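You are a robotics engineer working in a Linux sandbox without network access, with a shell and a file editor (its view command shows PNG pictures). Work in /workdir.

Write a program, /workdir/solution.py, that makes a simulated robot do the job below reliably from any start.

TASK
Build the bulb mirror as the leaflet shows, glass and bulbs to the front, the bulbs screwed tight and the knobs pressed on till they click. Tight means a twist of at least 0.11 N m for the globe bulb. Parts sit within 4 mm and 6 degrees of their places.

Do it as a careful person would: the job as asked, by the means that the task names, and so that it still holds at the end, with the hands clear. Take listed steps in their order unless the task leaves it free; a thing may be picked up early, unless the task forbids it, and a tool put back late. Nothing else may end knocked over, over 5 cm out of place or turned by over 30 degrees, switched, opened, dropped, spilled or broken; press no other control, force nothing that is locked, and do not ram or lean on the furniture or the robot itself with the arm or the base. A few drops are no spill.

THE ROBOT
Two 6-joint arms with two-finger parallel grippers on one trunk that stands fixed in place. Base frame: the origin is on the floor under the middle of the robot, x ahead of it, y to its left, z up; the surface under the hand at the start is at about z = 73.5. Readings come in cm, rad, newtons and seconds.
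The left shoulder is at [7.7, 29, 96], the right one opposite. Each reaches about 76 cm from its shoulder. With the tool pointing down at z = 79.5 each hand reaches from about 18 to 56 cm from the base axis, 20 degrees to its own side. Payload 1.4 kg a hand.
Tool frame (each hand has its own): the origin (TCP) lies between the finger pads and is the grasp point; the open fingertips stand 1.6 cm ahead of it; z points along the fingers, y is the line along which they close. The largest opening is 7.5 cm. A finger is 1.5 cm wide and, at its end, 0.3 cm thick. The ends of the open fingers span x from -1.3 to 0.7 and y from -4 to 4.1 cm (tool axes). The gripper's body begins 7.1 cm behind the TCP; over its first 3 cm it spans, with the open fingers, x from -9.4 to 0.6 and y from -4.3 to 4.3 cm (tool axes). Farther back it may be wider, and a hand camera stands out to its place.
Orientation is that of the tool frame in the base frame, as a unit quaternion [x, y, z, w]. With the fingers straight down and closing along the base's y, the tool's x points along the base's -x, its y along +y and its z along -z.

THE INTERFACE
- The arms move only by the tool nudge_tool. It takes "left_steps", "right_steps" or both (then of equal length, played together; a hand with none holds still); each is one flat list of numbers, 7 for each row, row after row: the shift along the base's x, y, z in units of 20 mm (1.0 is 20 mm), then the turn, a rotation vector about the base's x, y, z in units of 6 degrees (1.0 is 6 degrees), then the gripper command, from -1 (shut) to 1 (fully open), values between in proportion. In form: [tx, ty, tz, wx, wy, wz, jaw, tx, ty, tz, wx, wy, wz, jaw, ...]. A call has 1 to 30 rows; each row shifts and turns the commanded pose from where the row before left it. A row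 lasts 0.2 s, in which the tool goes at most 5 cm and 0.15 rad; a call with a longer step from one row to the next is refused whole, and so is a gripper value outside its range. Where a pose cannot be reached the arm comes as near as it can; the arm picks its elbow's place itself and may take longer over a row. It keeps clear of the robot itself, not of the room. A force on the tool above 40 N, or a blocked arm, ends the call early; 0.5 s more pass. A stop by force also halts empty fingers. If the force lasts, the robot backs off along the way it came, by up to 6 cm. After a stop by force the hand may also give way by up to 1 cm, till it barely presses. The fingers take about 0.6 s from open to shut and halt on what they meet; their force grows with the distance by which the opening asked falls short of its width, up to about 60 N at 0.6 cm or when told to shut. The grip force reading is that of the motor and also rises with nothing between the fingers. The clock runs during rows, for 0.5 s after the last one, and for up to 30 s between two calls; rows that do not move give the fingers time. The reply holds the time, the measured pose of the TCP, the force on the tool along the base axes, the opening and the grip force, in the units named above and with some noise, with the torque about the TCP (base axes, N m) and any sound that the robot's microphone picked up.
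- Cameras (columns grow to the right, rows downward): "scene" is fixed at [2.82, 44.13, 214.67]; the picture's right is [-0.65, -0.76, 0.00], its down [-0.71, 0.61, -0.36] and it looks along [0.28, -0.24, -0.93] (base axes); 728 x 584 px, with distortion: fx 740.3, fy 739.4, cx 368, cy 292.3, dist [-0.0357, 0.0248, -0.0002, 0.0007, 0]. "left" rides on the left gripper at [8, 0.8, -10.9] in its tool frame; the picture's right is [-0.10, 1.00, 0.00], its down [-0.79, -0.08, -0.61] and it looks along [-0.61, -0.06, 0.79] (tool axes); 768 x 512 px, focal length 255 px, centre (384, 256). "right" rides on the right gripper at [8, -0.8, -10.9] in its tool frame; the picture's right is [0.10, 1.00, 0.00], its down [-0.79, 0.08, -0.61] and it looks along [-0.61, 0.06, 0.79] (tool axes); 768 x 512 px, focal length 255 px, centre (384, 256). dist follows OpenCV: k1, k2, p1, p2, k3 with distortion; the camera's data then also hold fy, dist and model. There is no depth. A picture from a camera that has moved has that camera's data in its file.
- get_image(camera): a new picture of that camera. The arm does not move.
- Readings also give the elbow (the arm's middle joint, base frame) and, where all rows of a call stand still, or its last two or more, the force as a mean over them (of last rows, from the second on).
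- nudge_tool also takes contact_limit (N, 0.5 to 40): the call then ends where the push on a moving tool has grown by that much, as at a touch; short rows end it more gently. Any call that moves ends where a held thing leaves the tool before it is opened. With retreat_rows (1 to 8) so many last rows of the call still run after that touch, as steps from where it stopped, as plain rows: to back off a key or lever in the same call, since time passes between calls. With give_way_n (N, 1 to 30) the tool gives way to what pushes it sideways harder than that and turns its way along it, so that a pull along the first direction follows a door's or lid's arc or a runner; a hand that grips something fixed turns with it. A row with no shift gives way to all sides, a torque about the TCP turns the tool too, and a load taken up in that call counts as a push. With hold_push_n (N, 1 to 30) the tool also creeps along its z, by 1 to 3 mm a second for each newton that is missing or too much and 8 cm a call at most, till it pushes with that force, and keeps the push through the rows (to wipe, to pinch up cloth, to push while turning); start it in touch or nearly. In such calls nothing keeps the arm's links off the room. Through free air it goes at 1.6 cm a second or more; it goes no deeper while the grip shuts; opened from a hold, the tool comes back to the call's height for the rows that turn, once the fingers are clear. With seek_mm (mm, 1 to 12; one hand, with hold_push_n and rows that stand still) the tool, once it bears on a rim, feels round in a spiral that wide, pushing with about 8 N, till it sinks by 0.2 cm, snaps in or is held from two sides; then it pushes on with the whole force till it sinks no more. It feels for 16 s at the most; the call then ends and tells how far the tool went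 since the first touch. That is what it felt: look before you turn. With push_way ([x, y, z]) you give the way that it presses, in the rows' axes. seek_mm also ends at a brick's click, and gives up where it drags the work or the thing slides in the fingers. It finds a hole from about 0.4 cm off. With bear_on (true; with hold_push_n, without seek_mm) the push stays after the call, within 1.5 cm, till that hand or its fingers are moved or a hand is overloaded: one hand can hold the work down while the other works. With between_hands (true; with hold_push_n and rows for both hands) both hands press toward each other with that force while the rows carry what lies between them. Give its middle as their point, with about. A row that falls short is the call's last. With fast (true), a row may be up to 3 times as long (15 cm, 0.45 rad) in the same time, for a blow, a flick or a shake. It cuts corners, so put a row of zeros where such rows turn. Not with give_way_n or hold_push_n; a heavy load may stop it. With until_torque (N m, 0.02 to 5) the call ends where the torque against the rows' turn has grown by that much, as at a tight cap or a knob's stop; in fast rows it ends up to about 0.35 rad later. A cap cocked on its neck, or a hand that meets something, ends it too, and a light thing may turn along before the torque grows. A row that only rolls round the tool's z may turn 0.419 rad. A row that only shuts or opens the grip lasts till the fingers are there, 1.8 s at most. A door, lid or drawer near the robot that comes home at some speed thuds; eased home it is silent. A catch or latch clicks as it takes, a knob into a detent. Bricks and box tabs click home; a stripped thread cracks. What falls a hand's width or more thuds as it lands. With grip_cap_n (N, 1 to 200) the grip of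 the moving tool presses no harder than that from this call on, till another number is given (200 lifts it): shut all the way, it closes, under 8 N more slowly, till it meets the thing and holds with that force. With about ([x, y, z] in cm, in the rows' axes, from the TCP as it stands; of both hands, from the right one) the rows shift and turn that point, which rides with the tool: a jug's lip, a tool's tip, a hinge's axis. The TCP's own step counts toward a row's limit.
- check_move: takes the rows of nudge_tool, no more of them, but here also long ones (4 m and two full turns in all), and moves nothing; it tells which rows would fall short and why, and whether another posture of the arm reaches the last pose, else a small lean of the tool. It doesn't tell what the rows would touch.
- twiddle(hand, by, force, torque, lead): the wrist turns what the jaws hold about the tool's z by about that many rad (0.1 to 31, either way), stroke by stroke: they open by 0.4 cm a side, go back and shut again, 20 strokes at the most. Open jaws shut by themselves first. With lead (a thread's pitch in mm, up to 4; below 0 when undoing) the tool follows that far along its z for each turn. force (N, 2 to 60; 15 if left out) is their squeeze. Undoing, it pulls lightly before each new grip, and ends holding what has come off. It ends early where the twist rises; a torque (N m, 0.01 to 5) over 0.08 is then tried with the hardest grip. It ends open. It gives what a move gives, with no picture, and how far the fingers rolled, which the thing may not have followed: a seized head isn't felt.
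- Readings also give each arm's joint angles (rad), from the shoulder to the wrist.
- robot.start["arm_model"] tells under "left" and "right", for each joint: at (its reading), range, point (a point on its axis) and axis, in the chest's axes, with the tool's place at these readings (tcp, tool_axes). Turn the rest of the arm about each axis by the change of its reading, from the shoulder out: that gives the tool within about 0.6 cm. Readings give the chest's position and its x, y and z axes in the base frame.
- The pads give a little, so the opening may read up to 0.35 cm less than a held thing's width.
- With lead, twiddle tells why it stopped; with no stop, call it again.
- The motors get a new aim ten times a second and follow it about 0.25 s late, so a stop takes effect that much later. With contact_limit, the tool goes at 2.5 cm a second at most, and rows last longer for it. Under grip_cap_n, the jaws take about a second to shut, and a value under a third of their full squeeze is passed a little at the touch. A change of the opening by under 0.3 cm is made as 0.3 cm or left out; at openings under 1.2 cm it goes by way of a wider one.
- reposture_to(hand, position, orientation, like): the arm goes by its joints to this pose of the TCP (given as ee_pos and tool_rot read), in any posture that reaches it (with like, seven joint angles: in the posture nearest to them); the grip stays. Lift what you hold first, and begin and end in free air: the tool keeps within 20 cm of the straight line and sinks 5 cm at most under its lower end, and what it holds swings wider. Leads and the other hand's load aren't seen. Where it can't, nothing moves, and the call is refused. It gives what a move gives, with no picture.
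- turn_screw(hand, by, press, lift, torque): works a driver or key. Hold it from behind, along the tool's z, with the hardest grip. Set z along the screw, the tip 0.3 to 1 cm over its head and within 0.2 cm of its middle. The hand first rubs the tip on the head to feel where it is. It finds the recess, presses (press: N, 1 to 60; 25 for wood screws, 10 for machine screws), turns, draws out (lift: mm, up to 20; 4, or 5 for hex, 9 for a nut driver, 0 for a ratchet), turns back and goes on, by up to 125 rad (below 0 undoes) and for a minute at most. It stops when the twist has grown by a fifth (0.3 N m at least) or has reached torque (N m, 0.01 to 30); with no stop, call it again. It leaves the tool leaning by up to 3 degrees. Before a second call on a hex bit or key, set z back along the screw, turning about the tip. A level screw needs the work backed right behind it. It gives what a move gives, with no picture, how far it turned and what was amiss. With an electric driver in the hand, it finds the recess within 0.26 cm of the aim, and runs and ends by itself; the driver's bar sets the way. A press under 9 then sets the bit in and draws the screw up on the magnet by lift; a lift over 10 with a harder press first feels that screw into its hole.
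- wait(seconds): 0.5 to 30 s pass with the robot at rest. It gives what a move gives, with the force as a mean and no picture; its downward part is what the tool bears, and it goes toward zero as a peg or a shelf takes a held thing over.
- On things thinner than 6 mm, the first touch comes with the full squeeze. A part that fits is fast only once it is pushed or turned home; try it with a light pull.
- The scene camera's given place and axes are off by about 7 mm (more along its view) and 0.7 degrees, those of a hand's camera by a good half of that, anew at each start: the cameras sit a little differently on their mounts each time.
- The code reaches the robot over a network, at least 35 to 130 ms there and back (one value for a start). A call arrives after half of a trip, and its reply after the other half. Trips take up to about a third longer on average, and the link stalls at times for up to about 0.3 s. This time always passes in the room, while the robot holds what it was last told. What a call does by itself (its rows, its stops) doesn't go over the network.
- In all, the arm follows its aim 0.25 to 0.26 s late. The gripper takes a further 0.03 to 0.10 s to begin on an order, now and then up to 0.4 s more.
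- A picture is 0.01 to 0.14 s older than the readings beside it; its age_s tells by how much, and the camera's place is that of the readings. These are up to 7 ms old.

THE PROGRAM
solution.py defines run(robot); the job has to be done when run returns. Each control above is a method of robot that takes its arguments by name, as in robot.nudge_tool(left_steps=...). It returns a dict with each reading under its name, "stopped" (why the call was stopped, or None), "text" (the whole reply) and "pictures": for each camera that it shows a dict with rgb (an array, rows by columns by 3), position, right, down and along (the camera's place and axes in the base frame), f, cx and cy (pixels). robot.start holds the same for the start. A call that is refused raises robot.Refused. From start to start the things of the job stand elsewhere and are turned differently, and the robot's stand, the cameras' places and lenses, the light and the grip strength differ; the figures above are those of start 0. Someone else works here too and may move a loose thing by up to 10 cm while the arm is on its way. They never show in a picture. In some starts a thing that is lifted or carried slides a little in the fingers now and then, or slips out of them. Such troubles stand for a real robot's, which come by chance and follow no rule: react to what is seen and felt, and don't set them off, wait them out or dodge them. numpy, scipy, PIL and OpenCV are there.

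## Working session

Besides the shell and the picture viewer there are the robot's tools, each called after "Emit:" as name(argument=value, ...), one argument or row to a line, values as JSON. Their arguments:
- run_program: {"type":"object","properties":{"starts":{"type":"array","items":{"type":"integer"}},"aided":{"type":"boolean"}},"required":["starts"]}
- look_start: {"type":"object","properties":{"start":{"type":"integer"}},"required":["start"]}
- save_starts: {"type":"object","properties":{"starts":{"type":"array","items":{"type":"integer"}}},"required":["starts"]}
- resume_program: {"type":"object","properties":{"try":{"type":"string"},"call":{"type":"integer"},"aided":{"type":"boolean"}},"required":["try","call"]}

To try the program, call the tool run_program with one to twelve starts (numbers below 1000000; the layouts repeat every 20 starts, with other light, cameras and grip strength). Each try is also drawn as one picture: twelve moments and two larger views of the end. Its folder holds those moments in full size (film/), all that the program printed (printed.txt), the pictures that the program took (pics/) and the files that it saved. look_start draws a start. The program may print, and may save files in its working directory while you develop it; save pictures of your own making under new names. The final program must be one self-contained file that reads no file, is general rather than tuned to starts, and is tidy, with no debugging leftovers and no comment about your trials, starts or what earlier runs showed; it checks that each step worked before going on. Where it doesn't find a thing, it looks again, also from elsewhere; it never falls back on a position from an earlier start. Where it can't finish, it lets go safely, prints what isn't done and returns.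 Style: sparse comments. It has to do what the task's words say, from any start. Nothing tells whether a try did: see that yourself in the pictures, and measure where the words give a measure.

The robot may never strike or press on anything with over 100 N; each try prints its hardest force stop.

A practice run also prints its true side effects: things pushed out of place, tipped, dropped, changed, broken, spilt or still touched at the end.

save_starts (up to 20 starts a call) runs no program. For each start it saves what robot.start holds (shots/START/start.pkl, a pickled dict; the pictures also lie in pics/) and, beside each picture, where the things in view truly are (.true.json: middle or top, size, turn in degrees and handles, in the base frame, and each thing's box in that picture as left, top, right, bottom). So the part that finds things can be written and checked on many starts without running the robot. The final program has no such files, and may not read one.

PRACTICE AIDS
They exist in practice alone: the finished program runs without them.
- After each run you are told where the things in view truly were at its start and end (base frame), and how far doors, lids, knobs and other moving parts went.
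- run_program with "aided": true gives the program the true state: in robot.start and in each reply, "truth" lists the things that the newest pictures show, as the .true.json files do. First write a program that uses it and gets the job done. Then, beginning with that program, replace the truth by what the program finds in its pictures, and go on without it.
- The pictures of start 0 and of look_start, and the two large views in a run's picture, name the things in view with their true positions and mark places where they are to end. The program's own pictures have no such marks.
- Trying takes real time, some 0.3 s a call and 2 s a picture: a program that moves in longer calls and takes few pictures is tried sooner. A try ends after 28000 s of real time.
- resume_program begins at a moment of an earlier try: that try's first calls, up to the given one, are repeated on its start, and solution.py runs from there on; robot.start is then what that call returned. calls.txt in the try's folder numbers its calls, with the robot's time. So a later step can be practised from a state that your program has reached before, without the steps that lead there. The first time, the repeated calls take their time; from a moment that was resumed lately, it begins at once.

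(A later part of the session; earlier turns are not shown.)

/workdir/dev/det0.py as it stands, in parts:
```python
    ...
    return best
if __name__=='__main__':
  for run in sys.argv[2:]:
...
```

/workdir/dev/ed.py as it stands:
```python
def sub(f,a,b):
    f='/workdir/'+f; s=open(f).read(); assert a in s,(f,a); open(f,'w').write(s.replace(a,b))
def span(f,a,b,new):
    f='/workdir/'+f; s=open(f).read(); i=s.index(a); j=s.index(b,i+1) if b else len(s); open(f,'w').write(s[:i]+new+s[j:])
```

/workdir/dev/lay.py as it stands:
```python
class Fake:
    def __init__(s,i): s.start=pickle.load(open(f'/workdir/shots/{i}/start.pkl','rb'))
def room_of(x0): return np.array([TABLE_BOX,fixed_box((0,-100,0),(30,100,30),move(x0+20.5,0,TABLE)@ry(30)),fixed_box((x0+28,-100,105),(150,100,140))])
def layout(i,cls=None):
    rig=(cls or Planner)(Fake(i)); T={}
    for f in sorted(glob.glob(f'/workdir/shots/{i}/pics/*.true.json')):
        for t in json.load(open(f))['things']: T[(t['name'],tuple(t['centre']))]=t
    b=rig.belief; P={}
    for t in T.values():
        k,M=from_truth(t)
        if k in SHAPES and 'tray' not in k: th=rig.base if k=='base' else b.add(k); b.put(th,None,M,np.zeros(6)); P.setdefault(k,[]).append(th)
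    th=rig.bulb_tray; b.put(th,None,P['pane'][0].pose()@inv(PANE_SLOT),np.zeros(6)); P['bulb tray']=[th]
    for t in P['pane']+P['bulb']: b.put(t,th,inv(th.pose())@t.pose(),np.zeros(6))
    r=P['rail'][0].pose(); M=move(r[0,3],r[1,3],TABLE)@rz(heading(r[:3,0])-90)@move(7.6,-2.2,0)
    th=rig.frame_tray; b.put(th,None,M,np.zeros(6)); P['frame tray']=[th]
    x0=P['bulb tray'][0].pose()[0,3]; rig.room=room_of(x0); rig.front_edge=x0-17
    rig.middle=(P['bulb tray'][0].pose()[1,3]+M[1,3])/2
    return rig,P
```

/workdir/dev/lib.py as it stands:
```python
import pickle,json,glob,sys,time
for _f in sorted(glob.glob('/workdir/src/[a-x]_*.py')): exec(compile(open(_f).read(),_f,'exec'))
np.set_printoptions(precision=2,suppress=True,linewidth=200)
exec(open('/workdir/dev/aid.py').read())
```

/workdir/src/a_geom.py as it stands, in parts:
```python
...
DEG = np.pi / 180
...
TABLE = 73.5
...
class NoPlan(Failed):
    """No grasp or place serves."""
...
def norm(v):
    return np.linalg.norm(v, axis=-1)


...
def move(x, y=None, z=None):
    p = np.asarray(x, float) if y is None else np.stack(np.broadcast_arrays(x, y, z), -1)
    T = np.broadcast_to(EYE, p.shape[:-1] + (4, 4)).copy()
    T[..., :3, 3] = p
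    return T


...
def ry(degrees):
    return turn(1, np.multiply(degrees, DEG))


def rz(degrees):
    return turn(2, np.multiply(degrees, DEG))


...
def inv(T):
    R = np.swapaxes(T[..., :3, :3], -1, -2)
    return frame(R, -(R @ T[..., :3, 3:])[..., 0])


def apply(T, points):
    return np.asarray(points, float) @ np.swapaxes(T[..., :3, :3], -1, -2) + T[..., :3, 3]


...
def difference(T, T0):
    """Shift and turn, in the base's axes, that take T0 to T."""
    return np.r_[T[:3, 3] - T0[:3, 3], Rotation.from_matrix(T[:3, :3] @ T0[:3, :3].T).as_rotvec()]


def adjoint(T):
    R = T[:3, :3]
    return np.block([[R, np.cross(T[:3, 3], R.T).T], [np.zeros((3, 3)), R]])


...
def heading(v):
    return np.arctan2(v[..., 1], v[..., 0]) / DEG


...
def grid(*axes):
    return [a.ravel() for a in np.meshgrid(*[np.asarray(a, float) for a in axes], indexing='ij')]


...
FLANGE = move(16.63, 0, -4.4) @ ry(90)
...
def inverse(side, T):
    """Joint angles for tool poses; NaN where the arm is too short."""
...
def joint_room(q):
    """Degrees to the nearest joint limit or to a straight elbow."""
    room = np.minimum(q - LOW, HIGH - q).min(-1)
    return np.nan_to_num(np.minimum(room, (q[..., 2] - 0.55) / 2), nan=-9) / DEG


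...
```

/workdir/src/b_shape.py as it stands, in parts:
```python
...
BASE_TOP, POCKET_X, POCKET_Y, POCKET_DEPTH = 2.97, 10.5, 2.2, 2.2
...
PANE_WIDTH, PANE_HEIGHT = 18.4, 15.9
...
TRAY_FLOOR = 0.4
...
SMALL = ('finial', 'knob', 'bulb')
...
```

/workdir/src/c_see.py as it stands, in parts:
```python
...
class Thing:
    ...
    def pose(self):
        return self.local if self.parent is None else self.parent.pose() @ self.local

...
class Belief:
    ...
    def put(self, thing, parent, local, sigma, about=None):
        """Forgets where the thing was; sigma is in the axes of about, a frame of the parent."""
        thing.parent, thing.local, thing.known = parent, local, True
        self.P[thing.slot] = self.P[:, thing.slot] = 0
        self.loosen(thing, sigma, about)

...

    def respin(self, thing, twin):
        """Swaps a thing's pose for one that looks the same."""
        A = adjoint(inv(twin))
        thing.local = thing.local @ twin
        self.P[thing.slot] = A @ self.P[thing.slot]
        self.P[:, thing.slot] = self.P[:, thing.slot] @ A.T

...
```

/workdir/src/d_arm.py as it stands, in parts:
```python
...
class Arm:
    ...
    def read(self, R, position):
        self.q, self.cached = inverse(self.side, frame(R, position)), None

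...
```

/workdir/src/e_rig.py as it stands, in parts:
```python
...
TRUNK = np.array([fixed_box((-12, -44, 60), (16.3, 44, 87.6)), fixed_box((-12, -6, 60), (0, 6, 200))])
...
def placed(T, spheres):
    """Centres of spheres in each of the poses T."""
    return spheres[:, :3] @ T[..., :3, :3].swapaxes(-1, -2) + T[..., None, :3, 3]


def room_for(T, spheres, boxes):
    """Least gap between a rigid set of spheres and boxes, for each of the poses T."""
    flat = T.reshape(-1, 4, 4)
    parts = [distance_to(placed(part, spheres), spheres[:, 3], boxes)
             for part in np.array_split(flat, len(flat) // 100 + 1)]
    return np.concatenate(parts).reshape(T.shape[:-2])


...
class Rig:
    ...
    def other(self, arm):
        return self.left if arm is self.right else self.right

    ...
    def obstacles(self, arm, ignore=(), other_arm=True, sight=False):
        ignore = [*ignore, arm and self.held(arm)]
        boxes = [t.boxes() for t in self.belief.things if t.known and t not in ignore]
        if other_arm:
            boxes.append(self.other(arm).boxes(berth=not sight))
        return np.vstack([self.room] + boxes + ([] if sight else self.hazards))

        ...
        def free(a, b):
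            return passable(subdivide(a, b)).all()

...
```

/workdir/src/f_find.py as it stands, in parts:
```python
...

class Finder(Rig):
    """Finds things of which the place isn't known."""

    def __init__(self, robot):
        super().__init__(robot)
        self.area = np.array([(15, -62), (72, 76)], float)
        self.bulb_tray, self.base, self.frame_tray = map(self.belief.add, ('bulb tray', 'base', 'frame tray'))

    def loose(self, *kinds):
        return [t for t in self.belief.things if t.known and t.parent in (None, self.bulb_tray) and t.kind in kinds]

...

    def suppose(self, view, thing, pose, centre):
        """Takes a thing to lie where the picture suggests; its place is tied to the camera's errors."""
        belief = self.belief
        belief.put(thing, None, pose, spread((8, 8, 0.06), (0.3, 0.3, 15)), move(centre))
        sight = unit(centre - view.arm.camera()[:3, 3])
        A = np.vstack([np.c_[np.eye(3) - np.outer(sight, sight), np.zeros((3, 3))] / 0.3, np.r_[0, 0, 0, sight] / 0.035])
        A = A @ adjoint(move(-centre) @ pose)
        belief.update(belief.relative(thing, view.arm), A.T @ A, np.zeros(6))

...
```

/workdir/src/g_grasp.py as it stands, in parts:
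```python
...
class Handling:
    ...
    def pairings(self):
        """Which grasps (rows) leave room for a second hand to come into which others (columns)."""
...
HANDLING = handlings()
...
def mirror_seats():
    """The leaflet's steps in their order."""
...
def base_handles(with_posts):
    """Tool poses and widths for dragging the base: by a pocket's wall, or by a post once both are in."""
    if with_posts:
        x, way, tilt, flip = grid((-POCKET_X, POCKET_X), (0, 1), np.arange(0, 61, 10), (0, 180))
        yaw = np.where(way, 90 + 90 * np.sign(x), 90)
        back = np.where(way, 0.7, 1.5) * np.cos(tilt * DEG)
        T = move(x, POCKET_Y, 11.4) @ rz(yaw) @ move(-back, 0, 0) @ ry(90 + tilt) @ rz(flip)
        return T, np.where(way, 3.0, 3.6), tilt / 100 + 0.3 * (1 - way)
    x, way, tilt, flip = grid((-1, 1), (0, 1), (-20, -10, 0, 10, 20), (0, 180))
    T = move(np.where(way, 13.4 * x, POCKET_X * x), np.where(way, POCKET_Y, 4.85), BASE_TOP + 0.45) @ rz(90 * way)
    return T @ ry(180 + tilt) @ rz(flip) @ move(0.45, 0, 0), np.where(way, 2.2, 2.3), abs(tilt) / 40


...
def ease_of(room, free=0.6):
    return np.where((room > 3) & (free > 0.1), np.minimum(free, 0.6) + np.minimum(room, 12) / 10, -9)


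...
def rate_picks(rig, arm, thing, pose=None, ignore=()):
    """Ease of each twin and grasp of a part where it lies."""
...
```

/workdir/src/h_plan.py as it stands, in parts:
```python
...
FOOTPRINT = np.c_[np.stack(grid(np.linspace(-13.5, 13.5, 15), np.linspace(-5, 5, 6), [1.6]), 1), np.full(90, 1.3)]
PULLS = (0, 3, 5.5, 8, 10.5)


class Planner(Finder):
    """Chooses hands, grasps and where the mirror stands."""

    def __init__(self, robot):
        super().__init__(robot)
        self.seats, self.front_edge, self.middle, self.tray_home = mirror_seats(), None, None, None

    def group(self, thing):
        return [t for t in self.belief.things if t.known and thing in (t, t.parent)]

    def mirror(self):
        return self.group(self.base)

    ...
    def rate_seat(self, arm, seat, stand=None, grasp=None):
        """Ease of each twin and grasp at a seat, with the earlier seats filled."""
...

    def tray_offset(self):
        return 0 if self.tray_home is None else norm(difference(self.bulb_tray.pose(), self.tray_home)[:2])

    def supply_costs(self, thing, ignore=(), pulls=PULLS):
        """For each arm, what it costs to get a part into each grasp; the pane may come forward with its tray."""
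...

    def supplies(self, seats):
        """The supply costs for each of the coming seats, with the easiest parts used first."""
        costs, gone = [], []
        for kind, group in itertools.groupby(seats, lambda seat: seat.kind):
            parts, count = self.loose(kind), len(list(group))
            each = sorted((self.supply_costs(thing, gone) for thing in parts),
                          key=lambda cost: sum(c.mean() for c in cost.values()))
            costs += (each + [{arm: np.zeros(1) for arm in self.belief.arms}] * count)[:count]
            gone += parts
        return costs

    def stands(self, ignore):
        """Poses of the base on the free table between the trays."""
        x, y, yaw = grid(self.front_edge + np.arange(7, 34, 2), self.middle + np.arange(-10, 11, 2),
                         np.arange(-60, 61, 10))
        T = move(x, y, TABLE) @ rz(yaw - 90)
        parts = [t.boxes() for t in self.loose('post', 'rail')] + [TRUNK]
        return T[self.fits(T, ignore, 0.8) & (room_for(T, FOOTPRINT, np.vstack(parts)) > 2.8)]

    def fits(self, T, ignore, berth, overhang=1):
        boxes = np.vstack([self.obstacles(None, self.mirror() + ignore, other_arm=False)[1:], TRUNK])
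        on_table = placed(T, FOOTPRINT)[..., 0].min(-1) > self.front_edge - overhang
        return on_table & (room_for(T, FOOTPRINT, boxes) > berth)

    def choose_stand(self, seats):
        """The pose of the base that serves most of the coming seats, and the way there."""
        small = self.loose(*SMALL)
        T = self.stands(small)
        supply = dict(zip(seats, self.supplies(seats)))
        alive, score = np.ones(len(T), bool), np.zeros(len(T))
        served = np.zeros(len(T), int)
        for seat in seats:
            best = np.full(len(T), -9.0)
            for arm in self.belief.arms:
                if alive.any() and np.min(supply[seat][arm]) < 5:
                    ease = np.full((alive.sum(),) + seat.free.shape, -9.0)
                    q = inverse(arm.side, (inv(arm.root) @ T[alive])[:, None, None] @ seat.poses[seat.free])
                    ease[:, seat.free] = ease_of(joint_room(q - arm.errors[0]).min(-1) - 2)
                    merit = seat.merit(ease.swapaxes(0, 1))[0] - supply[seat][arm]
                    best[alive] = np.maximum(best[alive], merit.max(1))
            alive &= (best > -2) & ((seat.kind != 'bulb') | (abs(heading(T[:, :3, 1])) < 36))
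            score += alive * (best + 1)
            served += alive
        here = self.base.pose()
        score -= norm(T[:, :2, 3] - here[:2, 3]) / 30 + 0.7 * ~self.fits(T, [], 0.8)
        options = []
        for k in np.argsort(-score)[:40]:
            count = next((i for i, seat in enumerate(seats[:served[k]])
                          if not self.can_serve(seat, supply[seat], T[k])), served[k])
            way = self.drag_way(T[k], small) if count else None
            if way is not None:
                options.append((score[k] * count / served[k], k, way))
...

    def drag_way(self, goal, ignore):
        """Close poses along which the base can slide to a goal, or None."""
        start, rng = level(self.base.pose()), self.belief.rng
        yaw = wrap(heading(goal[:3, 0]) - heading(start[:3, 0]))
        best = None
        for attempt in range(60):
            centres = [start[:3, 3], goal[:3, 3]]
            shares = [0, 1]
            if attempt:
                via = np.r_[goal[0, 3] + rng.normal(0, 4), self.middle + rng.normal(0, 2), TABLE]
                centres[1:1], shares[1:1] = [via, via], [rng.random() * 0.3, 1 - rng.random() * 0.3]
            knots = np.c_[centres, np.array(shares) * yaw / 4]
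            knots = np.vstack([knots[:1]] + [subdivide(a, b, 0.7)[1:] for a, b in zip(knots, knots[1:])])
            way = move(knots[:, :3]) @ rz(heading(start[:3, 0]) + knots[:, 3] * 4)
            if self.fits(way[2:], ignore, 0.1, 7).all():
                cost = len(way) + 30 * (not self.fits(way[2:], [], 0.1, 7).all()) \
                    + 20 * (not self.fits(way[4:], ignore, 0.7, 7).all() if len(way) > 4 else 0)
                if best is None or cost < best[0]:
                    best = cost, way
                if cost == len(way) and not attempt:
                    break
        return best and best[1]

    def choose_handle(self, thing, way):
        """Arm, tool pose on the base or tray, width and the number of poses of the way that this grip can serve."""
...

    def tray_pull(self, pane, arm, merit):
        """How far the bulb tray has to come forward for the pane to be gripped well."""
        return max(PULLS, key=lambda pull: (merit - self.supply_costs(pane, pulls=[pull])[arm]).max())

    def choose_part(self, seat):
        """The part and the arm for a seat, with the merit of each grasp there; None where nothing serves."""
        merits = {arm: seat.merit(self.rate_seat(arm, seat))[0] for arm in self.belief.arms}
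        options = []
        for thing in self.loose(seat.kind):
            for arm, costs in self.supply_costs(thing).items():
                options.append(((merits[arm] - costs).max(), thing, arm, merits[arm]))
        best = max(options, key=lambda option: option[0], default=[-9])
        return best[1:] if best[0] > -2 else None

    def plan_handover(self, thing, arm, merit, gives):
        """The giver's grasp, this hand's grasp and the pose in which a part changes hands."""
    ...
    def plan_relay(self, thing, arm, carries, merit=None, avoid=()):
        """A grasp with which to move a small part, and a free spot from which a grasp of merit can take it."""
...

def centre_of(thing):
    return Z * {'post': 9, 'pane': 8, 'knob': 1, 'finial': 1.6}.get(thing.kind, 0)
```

```bash
cd /workdir; cat > dev/t.py <<'E'
exec(open('/workdir/dev/lib.py').read()); exec(open('/workdir/dev/lay.py').read())
how=HANDLING['post']; G=how.grasps
def tag(k):
    z=G[k,:3,2]; side='F' if abs(z[0])<0.01 else 'x+' if z[0]>0 else 'x-'
    return '%s%g%s'%(side,G[k,2,3],'u' if G[k,2,0]>0 else 'd'),round(np.degrees(np.arcsin(-z[2])))
def summ(ok):
    d={}
    for k in np.flatnonzero(ok):
        r,x=tag(k); d.setdefault(r,[]).append(float(x))
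    return ' '.join('%s[%g..%g]'%(r,min(v),max(v)) for r,v in sorted(d.items()))
for i in map(int,sys.argv[1:]):
    s,P=layout(i)
    print('layout',i,'edge',s.front_edge.round(1),'mid',s.middle.round(1))
    for p in P['post']:
        print('  post',p.pose()[:3,3],heading(p.pose()[:3,2]).round(),summ(rate_picks(s,s.left,p).max(0)>0))
        print('    hand',summ(s.supply_costs(p)[s.right]<5))
    for x in (7,13,19,25):
      for yaw in (-30,0,30):
        T=move(s.front_edge+x,s.middle,TABLE)@rz(yaw-90)
        print('   ',x,yaw,' | '.join(a.name[0]+str(k)+' '+summ(s.rate_seat(a,s.seats[k],T).max(0)>0) for a in s.belief.arms[:1] for k in (0,1)))
E
python dev/t.py 7 18 0
```

```text
layout 7 edge 33.6 mid 13.8
  post [42.26 45.2  75.35] 2.0 F10.6d[-40..-10] F13d[-40..-20] F8.5d[-40..0]
    hand x+10.6d[20..30] x+10.6u[-20..20] x-10.6d[20..30] x-10.6u[-20..20]
  post [42.56 37.5  75.35] 2.0 F10.6d[-40..-10] F13d[-40..-10] F8.5d[-40..0]
    hand x+10.6d[20..30] x+10.6u[-20..20] x-10.6d[20..30] x-10.6u[-20..20]
    7 -30 l0 F10.6d[20..30] F13d[10..30] F8.5d[20..30] x+10.6d[30..30] x+10.6u[20..40] | l1 F10.6d[10..30] F13d[10..30] F8.5d[20..30]
    7 0 l0 F10.6d[10..30] F13d[10..30] F8.5d[20..30] x+10.6d[20..30] x+10.6u[40..40] | l1 F10.6d[20..30] F13d[20..30] F8.5d[20..30] x+10.6u[20..40]
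    7 30 l0 F10.6d[10..30] F10.6u[20..40] F13d[0..30] F13u[20..50] F8.5d[20..30] F8.5u[30..40] x+10.6d[20..30] | l1 F10.6d[10..30] F13d[10..30] F8.5d[20..30] x+10.6d[10..30] x+10.6u[20..40]
    13 -30 l0 F10.6d[10..30] F13d[10..30] F8.5d[20..30] x+10.6u[40..40] | l1 F10.6d[10..30] F13d[10..30] F8.5d[20..30]
    13 0 l0 F10.6d[10..30] F13d[10..30] F8.5d[20..30] x+10.6d[20..30] x+10.6u[30..40] | l1 F10.6d[20..30] F13d[10..30] F8.5d[20..30] x+10.6d[30..30] x+10.6u[30..40]
    13 30 l0 F10.6d[10..30] F10.6u[40..40] F13d[0..30] F13u[40..50] F8.5d[20..30] F8.5u[40..40] x+10.6d[20..30] | l1 F10.6d[10..30] F13d[10..30] F8.5d[20..30] x+10.6d[10..30] x+10.6u[30..40]
    19 -30 l0 F10.6d[10..30] F13d[10..30] F8.5d[20..30] | l1 F10.6d[10..30] F13d[0..30] F8.5d[20..30]
    19 0 l0 F10.6d[10..30] F13d[0..30] F8.5d[20..30] x+10.6d[20..30] x+10.6u[30..40] | l1 F10.6d[10..30] F13d[10..30] F8.5d[20..30]
    19 30 l0 F10.6d[10..30] F13d[0..30] F8.5d[20..30] x+10.6d[20..30] | l1 F10.6d[10..30] F13d[10..30] F8.5d[20..30] x+10.6d[20..30]
    25 -30 l0 F10.6d[10..30] F13d[0..30] F8.5d[20..30] | l1 F10.6d[20..30] F13d[10..30] F8.5d[30..30]
    25 0 l0 F10.6d[10..30] F13d[0..30] F8.5d[20..30] | l1 F10.6d[10..30] F13d[10..30] F8.5d[20..30]
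    25 30 l0 F10.6d[10..20] F13d[0..20] F8.5d[20..20] x+10.6d[20..30] | l1 F10.6d[10..30] F13d[0..30] F8.5d[20..30] x+10.6d[30..30]
layout 18 edge 32.8 mid 19.0
  post [43.08 50.69 75.35] 4.0 F10.6d[-30..-20] F13d[-40..-20] F8.5d[-30..-10]
    hand x+10.6u[-20..20] x-10.6u[-20..20]
  post [43.58 42.99 75.35] 4.0 F10.6d[-40..-10] F13d[-40..-20] F8.5d[-40..-10]
    hand x+10.6d[20..30] x+10.6u[-20..20] x-10.6d[20..30] x-10.6u[-20..20]
    7 -30 l0 F10.6d[20..30] F13d[20..30] F8.5d[20..30] x+10.6u[30..40] x-10.6u[40..40] | l1 F10.6d[10..30] F13d[10..30] F8.5d[20..30]
    7 0 l0 F10.6d[10..30] F13d[10..30] F8.5d[20..30] x+10.6d[20..30] x+10.6u[20..40] | l1 F10.6d[30..30] F13d[20..30] F8.5d[30..30] x+10.6u[30..40]
    7 30 l0 F10.6d[10..30] F10.6u[40..40] F13d[0..30] F13u[40..50] F8.5d[20..30] F8.5u[40..40] x+10.6d[20..30] | l1 F10.6d[20..30] F13d[20..30] F8.5d[20..30] x+10.6d[20..30] x+10.6u[10..40]
    13 -30 l0 F10.6d[20..30] F13d[10..30] F8.5d[20..30] x+10.6u[40..40] x-10.6u[40..40] | l1 F10.6d[20..30] F13d[10..30] F8.5d[20..30]
    13 0 l0 F10.6d[10..30] F13d[10..30] F8.5d[20..30] x+10.6d[20..30] x+10.6u[20..40] | l1 F10.6d[20..30] F13d[10..30] F8.5d[20..30] x+10.6u[40..40]
    13 30 l0 F10.6d[10..30] F13d[0..30] F8.5d[20..30] x+10.6d[20..30] | l1 F10.6d[10..30] F13d[10..30] F8.5d[20..30] x+10.6d[10..30] x+10.6u[10..40]
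    19 -30 l0 F10.6d[10..30] F13d[10..30] F8.5d[20..30] | l1 F10.6d[20..30] F13d[10..30] F8.5d[30..30]
    19 0 l0 F10.6d[10..30] F13d[10..30] F8.5d[20..30] x+10.6d[20..30] x+10.6u[20..40] | l1 F10.6d[10..30] F13d[10..30] F8.5d[20..30]
    19 30 l0 F10.6d[10..30] F13d[0..30] F8.5d[20..30] x+10.6d[20..30] | l1 F10.6d[10..30] F13d[10..30] F8.5d[20..30] x+10.6d[20..30] x+10.6u[20..40]
    25 -30 l0 F10.6d[10..30] F13d[10..30] F8.5d[20..30] | l1 F10.6d[10..30] F13d[0..30] F8.5d[20..30]
    25 0 l0 F10.6d[10..30] F13d[0..30] F8.5d[20..30] | l1 F10.6d[10..30] F13d[10..30] F8.5d[20..30]
    25 30 l0 F10.6d[10..30] F13d[0..30] F8.5d[20..30] x+10.6d[20..30] | l1 F10.6d[10..30] F13d[10..30] F8.5d[20..30] x+10.6d[20..30] x+10.6u[30..40]
layout 0 edge 29.0 mid 17.9
  post [35.55 51.4  75.35] -1.0 F10.6d[-40..0] F13d[-40..0] F8.5d[-40..10]
    hand x+10.6d[20..30] x+10.6u[-20..20] x-10.6d[20..30] x-10.6u[-20..20]
  post [38.35 42.9  75.35] -1.0 F10.6d[-30..0] F13d[-40..0] F8.5d[-40..10]
    hand x+10.6d[20..30] x+10.6u[-20..20] x-10.6d[20..30] x-10.6u[-20..20]
    7 -30 l0 x+10.6u[20..40] | l1 F10.6d[20..30] F13d[10..30] F8.5d[20..30]
    7 0 l0 F10.6d[10..30] F13d[10..30] F8.5d[20..30] x+10.6d[20..30] x+10.6u[20..40] | l1 F10.6d[30..30] F13d[30..30] x+10.6u[30..40]
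    7 30 l0 F10.6d[10..30] F10.6u[20..40] F13d[10..30] F13u[20..50] F8.5d[20..30] F8.5u[30..40] x+10.6d[20..30] | l1 x+10.6d[20..30] x+10.6u[10..40]
    13 -30 l0 F10.6d[20..30] F13d[20..30] F8.5d[20..30] x+10.6u[30..40] | l1 F10.6d[20..30] F13d[10..30] F8.5d[30..30]
    13 0 l0 F10.6d[10..30] F13d[10..30] F8.5d[20..30] x+10.6d[20..30] x+10.6u[20..40] | l1 F10.6d[20..30] F13d[20..30] F8.5d[20..30] x+10.6u[30..40]
    13 30 l0 F10.6d[10..30] F10.6u[40..40] F13d[0..30] F13u[40..50] F8.5d[20..30] F8.5u[40..40] x+10.6d[20..30] | l1 F10.6d[10..30] F13d[10..30] F8.5d[20..30] x+10.6d[20..30] x+10.6u[20..40]
    19 -30 l0 F10.6d[20..30] F13d[10..30] F8.5d[20..30] | l1 F10.6d[20..30] F13d[10..30] F8.5d[20..30]
    19 0 l0 F10.6d[10..30] F13d[10..30] F8.5d[20..30] x+10.6d[20..30] x+10.6u[20..40] | l1 F10.6d[20..30] F13d[10..30] F8.5d[20..30] x+10.6u[40..40]
    19 30 l0 F10.6d[10..30] F13d[0..30] F8.5d[20..30] x+10.6d[20..30] | l1 F10.6d[10..30] F13d[10..30] F8.5d[20..30] x+10.6d[20..30] x+10.6u[20..40]
    25 -30 l0 F10.6d[10..30] F13d[10..30] F8.5d[20..30] | l1 F10.6d[10..30] F13d[0..30] F8.5d[20..30]
    25 0 l0 F10.6d[10..30] F13d[0..30] F8.5d[20..30] x+10.6d[20..30] x+10.6u[20..40] | l1 F10.6d[10..30] F13d[10..30] F8.5d[20..30]
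    25 30 l0 F10.6d[10..30] F13d[0..30] F8.5d[20..30] x+10.6d[20..30] | l1 F10.6d[10..30] F13d[10..30] F8.5d[20..30] x+10.6d[20..30] x+10.6u[30..40]
```

```bash
cd /workdir; cat > dev/t.py <<'E'
exec(open('/workdir/dev/lib.py').read()); exec(open('/workdir/dev/lay.py').read())
how=HANDLING['pane']; G=how.grasps
tag=lambda k:'%g/%d%s%d'%(G[k,0,3],round(np.degrees(np.arctan2(-G[k,0,2],-G[k,2,2]))),'+' if G[k,1,1]>0 else '-',round(PANE_HEIGHT-G[k,2,3]))
def summ(ok):
    d={}
    for k in np.flatnonzero(ok):
        x,r=tag(k).split('/'); d.setdefault(r,[]).append(float(x))
    return ' '.join('%s[%g..%g]'%(r,min(v),max(v)) for r,v in sorted(d.items(),key=lambda a:(a[0][-2],int(a[0][:-2]))))
print('free',summ(Planner(Fake(0)).seats[2].free[0]))
for i in map(int,sys.argv[1:]):
    s,P=layout(i); home=s.bulb_tray.local; pane=P['pane'][0]
    print('layout',i,'pane',pane.pose()[:3,3],heading(pane.pose()[:3,1]).round(),'edge',s.front_edge.round(1),'mid',s.middle.round(1))
    for pull in (10.5,):
        s.bulb_tray.local=home@move(0,-pull,0)
        print('  ',pull,summ(rate_picks(s,s.right,pane).max(0)>0))
    s.bulb_tray.local=home
    print('   hand',summ(s.supply_costs(pane)[s.left]<5))
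    for x in (7,13,19):
      for yaw in (-50,-25,0,25,50):
        T=move(s.front_edge+x,s.middle,TABLE)@rz(yaw-90)
        print('   ',x,yaw,' | '.join(a.name[0]+' '+summ(s.rate_seat(a,s.seats[2],T).max(0)>0) for a in s.belief.arms))
E
python dev/t.py 6
```

```text
free -40+0[-2.5..0] -40+2[-2.5..-2.5] -30+0[-5..0] -30+2[-2.5..-2.5] -20+0[-7.5..5] -20+2[-5..5] -20+4[-5..-2.5] -10+0[-7.5..2.5] -10+2[-7.5..2.5] -10+4[-5..-2.5] 0+0[-7.5..2.5] 0+2[-7.5..0] 0+4[-7.5..-2.5] 10+0[-7.5..-2.5] 10+2[-7.5..-2.5] 10+4[-7.5..-2.5] 20+0[-5..-5] 20+2[-5..-5] 30+0[-5..-5] -30-0[5..5] -20-0[5..5] -20-2[5..5] -10-0[2.5..7.5] -10-2[2.5..7.5] -10-4[2.5..7.5] 0-0[-2.5..7.5] 0-2[0..7.5] 0-4[2.5..7.5] 10-0[-2.5..7.5] 10-2[-2.5..7.5] 10-4[2.5..5] 20-0[-5..7.5] 20-2[-5..5] 20-4[2.5..5] 30-0[0..5] 30-2[2.5..2.5] 40-0[0..2.5] 40-2[2.5..2.5]
layout 6 pane [ 61.8 -34.5  74.2] 0.0 edge 33.3 mid -2.2
   10.5 -40+4[-2.5..0] -40+2[0..2.5] -40+0[2.5..7.5] -30+4[-7.5..2.5] -30+2[-5..7.5] -30+0[0..7.5] -20+2[-7.5..7.5] -20+4[-7.5..7.5] -20+0[-2.5..7.5] -10+0[-7.5..5] -10+2[-7.5..7.5] -10+4[-7.5..7.5] 0+0[-7.5..0] 0+2[-7.5..5] 0+4[-7.5..7.5] 10+0[-7.5..-5] 10+2[-7.5..0] 10+4[-7.5..2.5] 20+0[-7.5..-7.5] 20+2[-7.5..-2.5] 30+0[-7.5..-7.5] -30-4[-5..-5] -30-2[-2.5..-2.5] -30-0[0..7.5] -20-4[-7.5..-2.5] -20-2[-5..7.5] -20-0[-2.5..7.5] -10-2[-7.5..7.5] -10-4[-7.5..7.5] -10-0[-5..7.5] 0-0[-7.5..7.5] 0-2[-7.5..7.5] 0-4[-7.5..7.5] 10-0[-7.5..0] 10-2[-7.5..5] 10-4[-7.5..7.5] 20-0[-7.5..-5] 20-2[-7.5..0] 20-4[-7.5..2.5] 30-0[-7.5..-7.5] 30-2[-7.5..-5] 30-4[-2.5..-2.5]
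   hand -40+0[-7.5..-5] -40+2[-7.5..-5] -40+4[-7.5..-5] -30+0[-7.5..-5] -30+2[-7.5..-7.5] -30+4[-7.5..-7.5] -20+0[-7.5..-7.5] 0+0[7.5..7.5] 10+0[2.5..7.5] 10+2[5..7.5] 10+4[7.5..7.5] 20+0[0..7.5] 20+2[2.5..7.5] 20+4[5..7.5] 30+0[-2.5..7.5] 30+2[2.5..7.5] 30+4[5..7.5] 40+0[2.5..7.5] 40+2[2.5..7.5] 40+4[5..7.5] -40-0[-7.5..-2.5] -40-2[-7.5..-2.5] -40-4[-7.5..-5] -30-0[-7.5..0] -30-2[-7.5..-2.5] -30-4[-7.5..-5] -20-0[-7.5..-2.5] -20-2[-7.5..-5] -20-4[-7.5..-7.5] -10-0[-7.5..-5] -10-2[-7.5..-7.5] 0-0[7.5..7.5] 0-4[7.5..7.5] 10-0[7.5..7.5] 10-2[7.5..7.5] 10-4[7.5..7.5] 20-0[5..7.5] 20-2[5..7.5] 20-4[5..7.5] 30-0[2.5..7.5] 30-2[5..7.5] 30-4[5..7.5] 40-0[2.5..7.5] 40-2[2.5..7.5] 40-4[2.5..7.5]
    7 -50 l  | r 20-4[2.5..5] 30-0[0..5] 30-2[2.5..2.5] 40-0[0..2.5] 40-2[2.5..2.5]
    7 -25 l  | r 30-2[2.5..2.5] 30-0[5..5] 40-0[0..2.5] 40-2[2.5..2.5]
    7 0 l  | r 
    7 25 l -40+0[-2.5..0] -40+2[-2.5..-2.5] -30+0[-5..-5] | r 
    7 50 l -40+0[-2.5..0] -40+2[-2.5..-2.5] -30+0[-5..-2.5] -30+2[-2.5..-2.5] | r 
    13 -50 l  | r 30-0[5..5] 40-0[0..2.5] 40-2[2.5..2.5]
    13 -25 l  | r 40-2[2.5..2.5]
    13 0 l  | r 
    13 25 l  | r 
    13 50 l -40+0[-2.5..-2.5] -40+2[-2.5..-2.5] | r 
    19 -50 l  | r 
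    19 -25 l  | r 
    19 0 l  | r 
    19 25 l  | r 
    19 50 l  | r 
```

```bash
cd /workdir; cat > dev/t.py <<'E'
exec(open('/workdir/dev/ed.py').read())
sub('src/c_see.py',"    def respin(",'''    def adopt(self, thing, parent):
        """From now on a thing moves with what it lies on."""
        thing.parent, thing.local = parent, inv(parent.pose()) @ thing.pose()
        A = adjoint(inv(thing.local))
        self.P[thing.slot] -= A @ self.P[parent.slot]
        self.P[:, thing.slot] -= self.P[:, parent.slot] @ A.T

    def respin(''')
span('src/f_find.py',"    def loose(","    def suppose(",'''        self.trays = [self.bulb_tray, self.frame_tray]

    def loose(self, *kinds):
        return [t for t in self.belief.things if t.known and t.parent in (None, *self.trays) and t.kind in kinds]

    def floor_at(self, points):
        """Height of the table, or of a tray's floor, under points."""
        return TABLE + TRAY_FLOOR * sum(over(tray, points) for tray in self.trays if tray.known)

    def load_trays(self):
        for thing, tray in itertools.product(self.loose(*HANDLING), self.trays):
            if thing.parent is None and over(tray, apply(thing.pose(), centre_of(thing))):
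                self.belief.adopt(thing, tray)

''')
sub('src/f_find.py',"'frame tray'))\n\n        self.trays","'frame tray'))\n        self.trays")
sub('src/f_find.py',"class Finder(Rig):",'''def over(tray, points):
    return (abs(apply(inv(tray.pose()), points)[..., :2]) < (13, 16)).all(-1)


def centre_of(thing):
    return Z * {'post': 9, 'pane': 8, 'knob': 1, 'finial': 1.6}.get(thing.kind, 0)


class Finder(Rig):''')
span('src/h_plan.py',"\n\ndef centre_of(",None,"")
sub('src/h_plan.py',"self.tray_home = mirror_seats(), None, None, None","self.homes = mirror_seats(), None, None, {}")
span('src/h_plan.py',"    def tray_offset(","    def supplies(",
'''    def offset(self, tray):
        return norm(difference(tray.pose(), self.homes[tray])[:2]) if tray in self.homes else 0

    def pulls(self, thing):
        """The distances by which the tray of a large part can be drawn toward the robot."""
        tray = thing.parent
        if tray is None or thing.kind in SMALL:
            return [0]
        most = min(10.5 - self.offset(tray), tray.pose()[0, 3] - 38)
        return np.linspace(0, most, int(most / 3) + 2) if most > 1.5 else [0]

    def supply_costs(self, thing, ignore=(), pull=None):
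        """For each arm, what it costs to get a part into each grasp."""
        if pull is None:
            each = [self.supply_costs(thing, ignore, pull) for pull in self.pulls(thing)]
            return {arm: np.min([costs[arm] for costs in each], 0) for arm in self.belief.arms}
        how, carrier, costs = HANDLING[thing.kind], thing.parent or thing, {}
        home = carrier.local
        carrier.local = home @ move(0, -pull, 0)
        ease = {arm: rate_picks(self, arm, thing, ignore=ignore).max(0) for arm in self.belief.arms}
        carrier.local = home
        direct = {arm: np.where(ease[arm] > 0, np.maximum(1.4 - ease[arm], 0) / 2, 20) for arm in ease}
        for arm in self.belief.arms:
            if thing.kind in SMALL or thing.kind == 'rail':
                regrasp = 1.0 + direct[arm].min() if thing.kind != 'rail' else 20
            else:
                regrasp = np.where(how.pairings(), (1.5 + 0.2 * how.costs + direct[self.other(arm)])[:, None], 20).min(0)
            costs[arm] = np.minimum(direct[arm], regrasp) + (0.4 + pull / 40) * (pull > 0)
        return costs

''')
span('src/h_plan.py',"    def stands(","    def drag_way(",
'''    def stands(self, ignore):
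        """Poses of the base on the free table between the trays."""
        x, y, yaw = grid(self.front_edge + np.arange(6, 34, 2), self.middle + np.arange(-10, 11, 2),
                         np.arange(-60, 61, 10))
        T = move(x, y, TABLE) @ rz(yaw - 90)
        parts = [t.boxes() for t in self.loose('post', 'rail')] + [TRUNK]
        return T[self.fits(T, ignore, 0.8) & (room_for(T, FOOTPRINT, np.vstack(parts)) > 2.8)]

    def fits(self, T, ignore, berth):
        boxes = [self.obstacles(None, self.mirror() + ignore, other_arm=False)[1:], TRUNK]
        boxes += [tray.boxes(home) for tray, home in self.homes.items()]
        return room_for(T, FOOTPRINT, np.vstack(boxes)) > berth

    def presentable(self, T):
        """Whether the mirror may be left there: facing the robot, and all on the table."""
        return (abs(heading(T[:, :3, 1])) < 36) & (placed(T, FOOTPRINT)[..., 0].min(-1) > self.front_edge - 0.5)

    def reach_merits(self, seat, supply, T):
        """How well a seat is served at each stand, going by the arms' reach alone."""
        best = np.full(len(T), -9.0)
        for arm in self.belief.arms:
            free = seat.free & (supply[arm] < 5)
            poses = (inv(arm.root) @ T)[:, None, None] @ seat.poses[free]
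            cramped = ((poses @ inv(FLANGE))[..., :3, 3] < (23, 99, 92)).all(-1)
            room = joint_room(inverse(arm.side, poses) - arm.errors[0]) - 2 - 99 * cramped
            ease = np.full((len(T),) + free.shape, -9.0)
            ease[:, free] = ease_of(room.min(-1))
            best = np.maximum(best, (seat.merit(ease.swapaxes(0, 1))[0] - supply[arm]).max(1))
        return best

    def choose_stand(self, seats):
        """Plans where the base stands for each coming seat; gives the way to the first stand and the seats it serves."""
        small, here = self.loose(*SMALL), self.base.pose()
        T = np.concatenate([[here], self.stands(small)])
        supplies, merits = self.supplies(seats), np.ones((len(seats), len(T)))
        for row, seat, supply in zip(merits, seats, supplies):
            if seat.kind not in ('knob', 'finial'):
                allowed = np.flatnonzero(self.presentable(T) | (seat.kind != 'bulb'))
                row[:] = -9
                for part in np.array_split(allowed, len(allowed) // 100 + 1):
                    row[part] = self.reach_merits(seat, supply, T[part])
        apart = cdist(T[:, :2, 3], T[:, :2, 3]) / 30 + cdist(T[:, :2, 0], T[:, :2, 0]) / 3
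        trips = (1 + apart + 0.7 * ~self.fits(T, [], 0.8)) * (1 - np.eye(len(T)))
        checked = merits < -2
        for attempt in range(45):
            values = np.where(merits > -2, merits + 0.1 * checked - 9 * (attempt > 35) * ~checked, -30)
            plan = best_sequence(values, trips, [1 + 3 * (a.kind == b.kind) for a, b in zip(seats, seats[1:])])
            fresh = [(i, k) for i, k in enumerate(plan) if not checked[i, k]]
            for i, k in fresh:
                checked[i, k] = True
                merits[i, k] = max((seats[i].merit(self.rate_seat(arm, seats[i], T[k]))[0] - supplies[i][arm]).max()
                                   for arm in self.belief.arms)
            if not fresh and merits[0, plan[0]] > -2:
                way = self.drag_way(T[plan[0]], small) if plan[0] else T[:1]
                if way is not None:
                    return way, seats[:np.argmax(np.r_[np.diff(plan) != 0, True]) + 1]
                trips[0, plan[0]] = 99
        raise NoPlan(f'there is no place for the mirror from which a {seats[0].kind} can be fitted')

''')
sub('src/h_plan.py',"\n\nclass Planner(",'''

def best_sequence(values, trips, tolls):
    """The column for each row that gives the most value less the cost of the trips, beginning at column 0."""
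    total, choices = values[-1], []
    for row, toll in zip(values[-2::-1], tolls[::-1]):
        onward = total - toll * trips
        total = row + onward.max(1)
        choices.append(onward.argmax(1))
    plan = [(total - trips[0]).argmax()]
    for choice in choices[::-1]:
        plan.append(choice[plan[-1]])
    return plan


class Planner(''')
sub('src/h_plan.py',"PULLS = (0, 3, 5.5, 8, 10.5)\n","")
sub('src/h_plan.py',"via = np.r_[goal[0, 3] + rng.normal(0, 4),","via = np.r_[max(goal[0, 3] + rng.normal(0, 4), self.front_edge + 6),")
sub('src/h_plan.py',", 0.1, 7)",", 0.1)"); sub('src/h_plan.py',", 0.7, 7)",", 0.7)")
span('src/h_plan.py',"    def tray_pull(","    def choose_part(",
'''    def tray_pull(self, thing, arm, merit):
        """How far a part's tray has to come forward for the part to be gripped well."""
        return max(self.pulls(thing), key=lambda pull: (merit - self.supply_costs(thing, pull=pull)[arm]).max())

''')
span('src/g_grasp.py',"        x, way, tilt, flip = grid((-POCKET_X, POCKET_X), (0, 1), np.arange","    x, way, tilt, flip = grid((-1, 1)",
'''        x, z, way, shy, tilt, flip = grid((-POCKET_X, POCKET_X), (4.7, 11.4), (0, 1), (0, 0.5), np.arange(0, 61, 10), (0, 180))
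        yaw = np.where(way, 90 + 90 * np.sign(x), 90)
        back = np.where(way, 0.7, 1.5) * np.cos(tilt * DEG) + shy
        T = move(x, POCKET_Y, z) @ rz(yaw) @ move(-back, 0, 0) @ ry(90 + tilt) @ rz(flip)
        return T, np.where(way, 3.0, 3.6), tilt / 100 + 0.3 * (1 - way) + shy
''')
E
python dev/t.py; cat > dev/plan0.py <<'E'
exec(open('/workdir/dev/lib.py').read()); exec(open('/workdir/dev/lay.py').read())
f=lambda T:'(%.0f,%.0f|%.0f)'%(*T[:2,3],heading(T[:3,1]))
def plan(i):
    global s,P,seat,way
    t0=time.time(); s,P=layout(i); s.load_trays(); out=[f(s.base.pose())]; served=[]
    try:
        for k,seat in enumerate(s.seats):
            how=seat.how
            for kk,tray in ((3,s.bulb_tray),(4,s.frame_tray)):
                if k==kk and tray in s.homes:
                    way=tray.local@move(0,np.linspace(0,s.offset(tray),12),0); a,G,w,n=s.choose_handle(tray,way); out.append('back%s%d'%(a.name[0],n)); tray.local=s.homes[tray]
            for att in range(2):
                c=s.choose_part(seat) if seat in served else None
                if c: break
                way,served=s.choose_stand(s.seats[k:]); out.append('STAND'+f(way[-1])+('!' if len(way)>2 and not s.fits(way[2:],[],0.1).all() else ''))
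                for _ in range(6):
                    if len(way)<2: break
                    a,G,w,n=s.choose_handle(s.base,way); out.append('d%s%d/%d'%(a.name[0],n,len(way))); s.base.local=way[n-1]; way=way[n-1:]
            thing,arm,merit=c
            if pull:=s.tray_pull(thing,arm,merit):
                tray=thing.parent; s.homes.setdefault(tray,tray.pose())
                way=tray.local@move(0,np.linspace(0,-pull,12),0); a,G,w,n=s.choose_handle(tray,way); out.append('PULL%.0f%s%d'%(pull,a.name[0],n)); tray.local=way[-1]
            tag=seat.kind[:2]+arm.name[0].upper()+'%.1f'%merit.max(); ease=rate_picks(s,arm,thing).max(0)
            if (merit+np.where(ease>0,ease/2,-20)).max()<(-2 if thing.kind not in SMALL else max(merit.max()-.5,-2)):
                if thing.kind in SMALL: g,T=s.plan_relay(thing,arm,ease-how.costs,merit); tag+='+relay'
                else: a,b,T=s.plan_handover(thing,arm,merit,rate_picks(s,s.other(arm),thing).max(0)-how.costs); tag+='+hand'
            elif thing.kind not in SMALL: j=(merit+np.where(ease>0,ease/2,-20)).argmax(); tag+='(%.1f,%.1f)'%(merit[j],ease[j])
            out.append(tag); s.belief.put(thing,s.base,seat.local,np.zeros(6)); seat.thing=thing; seat.done=True
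    except Failed as e: out.append('FAIL '+str(e))
    print(i,'%.0fs'%(time.time()-t0),' '.join(out),flush=True)
if __name__=='__main__':
    for i in map(int,sys.argv[1:]): plan(i)
E
cat > dev/planall.sh <<'E'
cd /workdir; (timeout 560 python dev/plan0.py 0 1 2 3 4 5 6 7 8 9 > /tmp/a.txt 2>&1 &  timeout 560 python dev/plan0.py 10 11 12 13 14 15 16 17 18 19 > /tmp/b.txt 2>&1; wait); cat /tmp/a.txt /tmp/b.txt
E
bash dev/planall.sh
```

```text
0 7s (46,19|-81) STAND(49,16|30) dl34/41 dl8/8 PULL5l12 poL1.7(1.6,1.4) poL1.7(1.6,1.4) paL0.5+hand raL1.5(1.1,1.8) backl12 fiL1.3 fiL1.6 knL1.0 knL1.0 buL0.8 buR0.7 buR1.9 buR1.9 buR1.9 buR1.9
1 7s (35,12|114) STAND(44,11|20) dl36/36 poL1.7(1.6,1.4) poL1.7(1.3,1.4) paL1.0+hand raL1.3(1.3,1.8) fiL1.4 fiL1.6 knL1.0 knL1.0+relay STAND(48,11|0) dl9/9 buR0.6 buR0.9 buR1.9 buL1.5 buR1.9 buR1.9
2 6s (42,6|82) STAND(43,4|-50) dl49/49 poL1.7(1.3,1.4) poL1.7(1.6,1.4) PULL2r12 paR1.1(1.1,1.0) backr12 STAND(49,10|20) dl27/27 raL1.5(1.5,1.8) fiR1.3 fiL1.6 knL1.0 knR1.0 buR0.9 buR0.9 buR1.9 buR1.5 buR1.9 buR1.9
3 9s (34,1|-32) STAND(41,5|30)! dr24/24 poL1.7(1.7,1.5) poL1.7(1.2,1.4) paL1.3+hand FAIL there is no place for the mirror from which a rail can be fitted
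4 7s (35,15|-94) STAND(41,4|-40) dl21/21 poL1.7(1.3,1.4) poL1.7(1.4,1.4) paR1.3(1.3,1.2) STAND(47,6|0) dl16/16 raL1.3(1.3,1.8) fiL1.3 fiL1.5 knL1.0 knL1.0+relay buR0.8 buR0.8 buR1.6 buR1.3 buR1.9 buR1.9
5 6s (38,-2|-4) STAND(41,-5|-40) dr14/14 poL1.7(1.6,1.4) poL1.7(1.6,1.4) paR1.3(1.2,0.9) STAND(49,-1|0) dl16/16 raL1.5(1.5,1.8) fiR1.5 fiL1.4 knL1.0 knR1.0+relay buR1.1 buR0.8 buR1.9 buR1.2 buR1.9 buR1.9
6 6s (53,-3|-79) STAND(39,-10|-60) dr21/21 PULL5l12 poL1.7(1.6,1.4) poL1.7(1.6,1.4) PULL10r12 paR1.3(0.9,1.0) backr12 STAND(59,-4|10) dl48/48 raL1.5(1.5,1.8) backl12 fiR1.2 fiL1.3 knR1.0 knR1.0 buR1.1 buR0.7 buR1.9 buR1.5 buR1.9 buR1.9
7 4s (52,9|-94) STAND(50,16|30) dl40/46 dl7/7 PULL8l12 poL1.7(1.6,1.4) poL1.7(1.6,1.1) PULL8r12 paL0.3+hand backr12 raL1.5(1.5,1.8) backl12 fiL1.3 fiL1.6 knL1.0 knL1.0 buR0.9 buR0.7 buR1.9 buR1.9 buR1.9 buR1.9
8 8s (50,1|-3) STAND(50,1|-3) PULL5l12 poL1.7(1.6,1.4) PULL3l12 poL1.7(1.6,1.4) STAND(39,-4|-60) dl33/33 PULL10r12 paR1.3(0.8,1.3) backr12 raL1.0(0.7,1.8) backl12 fiL1.5 fiL1.4 STAND(61,2|10) dl48/48 knL1.0 knR1.0 buR1.1 buR1.1 buR1.9 buR1.9 buR1.9 buR1.9
9 5s (46,12|14) STAND(50,15|30) dl7/7 poL1.7(1.2,1.4) PULL5l12 poL1.7(1.6,1.4) PULL2r12 paL0.4+hand backr12 raL1.5(1.5,1.8) backl12 fiL1.3 fiL1.6 knL1.0 knL1.0 buR0.9 buR0.7 buR1.9 buR1.9 buR1.9 buR1.9
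10 9s (36,-3|-114) STAND(38,-2|-60) dr21/21 poL1.7(1.7,1.4) poL1.7(1.6,1.4) paR1.3(1.2,1.7) STAND(44,2|0) dl32/32 raL1.5(1.5,1.8) fiR1.5 fiL1.6 knL1.0 knL1.0+relay STAND(48,2|0) dl7/7 buR1.1 buR0.8 buR1.9 buR1.2 buR1.9 buR1.9
11 6s (35,8|-134) STAND(40,6|-40) dl35/35 poL1.7(1.1,1.4) poL1.7(1.3,1.4) paR1.2(1.2,1.8) STAND(48,8|0) dl16/16 raL1.3(1.3,1.8) fiR1.4 fiL1.5 knL1.0 knL1.0+relay buR0.7 buR0.9 buR1.9 buR1.5 buR1.9 buR1.9
12 7s (42,5|-116) STAND(43,4|-50) dl25/25 poL1.7(1.3,1.4) poL1.7(1.6,1.4) PULL2r12 paR1.1(1.1,1.0) backr12 STAND(49,10|20) dl27/27 raL1.5(1.5,1.8) fiL1.3 fiL1.6 knL1.0 knL1.0+relay buR0.9 buR0.9 buR1.9 buR1.5 buR1.9 buR1.9
13 17s (42,-4|120) STAND(41,-7|-60) dl58/66 dr9/9 poL1.7(1.6,1.4) poL1.7(1.6,1.4) PULL2r12 paR1.3(0.8,1.2) backr12 STAND(49,1|0) dl23/23 raL1.5(1.5,1.8) fiR1.4 fiL1.5 knL1.0 knR1.0+relay buR1.1 buR0.8 buR1.9 buR1.3 buR1.9 buR1.9
14 12s (36,-4|3) STAND(36,-4|3) poL1.7(1.6,1.4) poL1.6(1.6,1.4) STAND(34,-1|-20) dl10/10 paR1.3(1.2,1.0) raL0.9(0.9,1.8) fiL1.4 fiR1.4 STAND(48,-1|0) dl22/22 knL1.0 knR1.0+relay buR1.1 buR0.8 buR1.9 buR1.1 buR1.9 buR1.9
15 6s (45,4|142) STAND(42,-3|-60) dl55/58 dr4/4 poL1.7(1.4,1.3) poL1.7(1.6,1.2) PULL7r12 paR1.3(1.2,1.1) backr12 STAND(54,5|20) dl30/30 raL1.5(1.5,1.8) fiR1.2 fiL1.5 knR1.0 knR1.0 buR1.1 buR1.1 buR1.9 buR1.5 buR1.9 buR1.9
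16 7s (35,2|-19) STAND(40,-2|-40) dr9/9 poL1.7(1.6,1.4) poL1.7(1.4,1.4) paR1.3(1.2,1.4) STAND(48,0|0) dl16/16 raL1.5(1.5,1.8) fiR1.5 fiL1.5 knL1.0 knR1.0+relay buR1.1 buR0.8 buR1.9 buR1.2 buR1.9 buR1.9
17 6s (36,-1|68) STAND(40,-0|-40) dl41/41 poL1.7(1.6,1.4) poL1.7(1.3,1.3) paR1.3(1.1,1.5) STAND(48,2|0) dl16/16 raL1.5(1.5,1.8) fiR1.4 fiL1.5 knL1.0 knR1.0+relay buR0.9 buR0.8 buR1.9 buR1.3 buR1.9 buR1.9
18 4s (56,18|-14) STAND(49,17|30) dl17/17 PULL10l12 poL1.7(1.6,1.4) poL1.7(1.6,1.0) PULL8r12 paL0.6+hand backr12 raL1.5(1.5,1.4) backl12 fiL1.4 fiL1.6 knL1.0 knL1.0 buR0.8 buR0.7 buR1.9 buR1.9 buR1.9 buR1.9
19 8s (35,12|72) STAND(42,11|30) dl17/17 poL1.7(1.4,1.4) poL1.7(1.6,1.4) paL1.3+hand raL1.0(1.0,1.8) fiL1.4 fiL1.6 knL1.0+relay knL1.0+relay STAND(48,11|0) dr12/12 buR0.6 buR0.9 buR1.9 buR1.6 buR1.9 buR1.9
```

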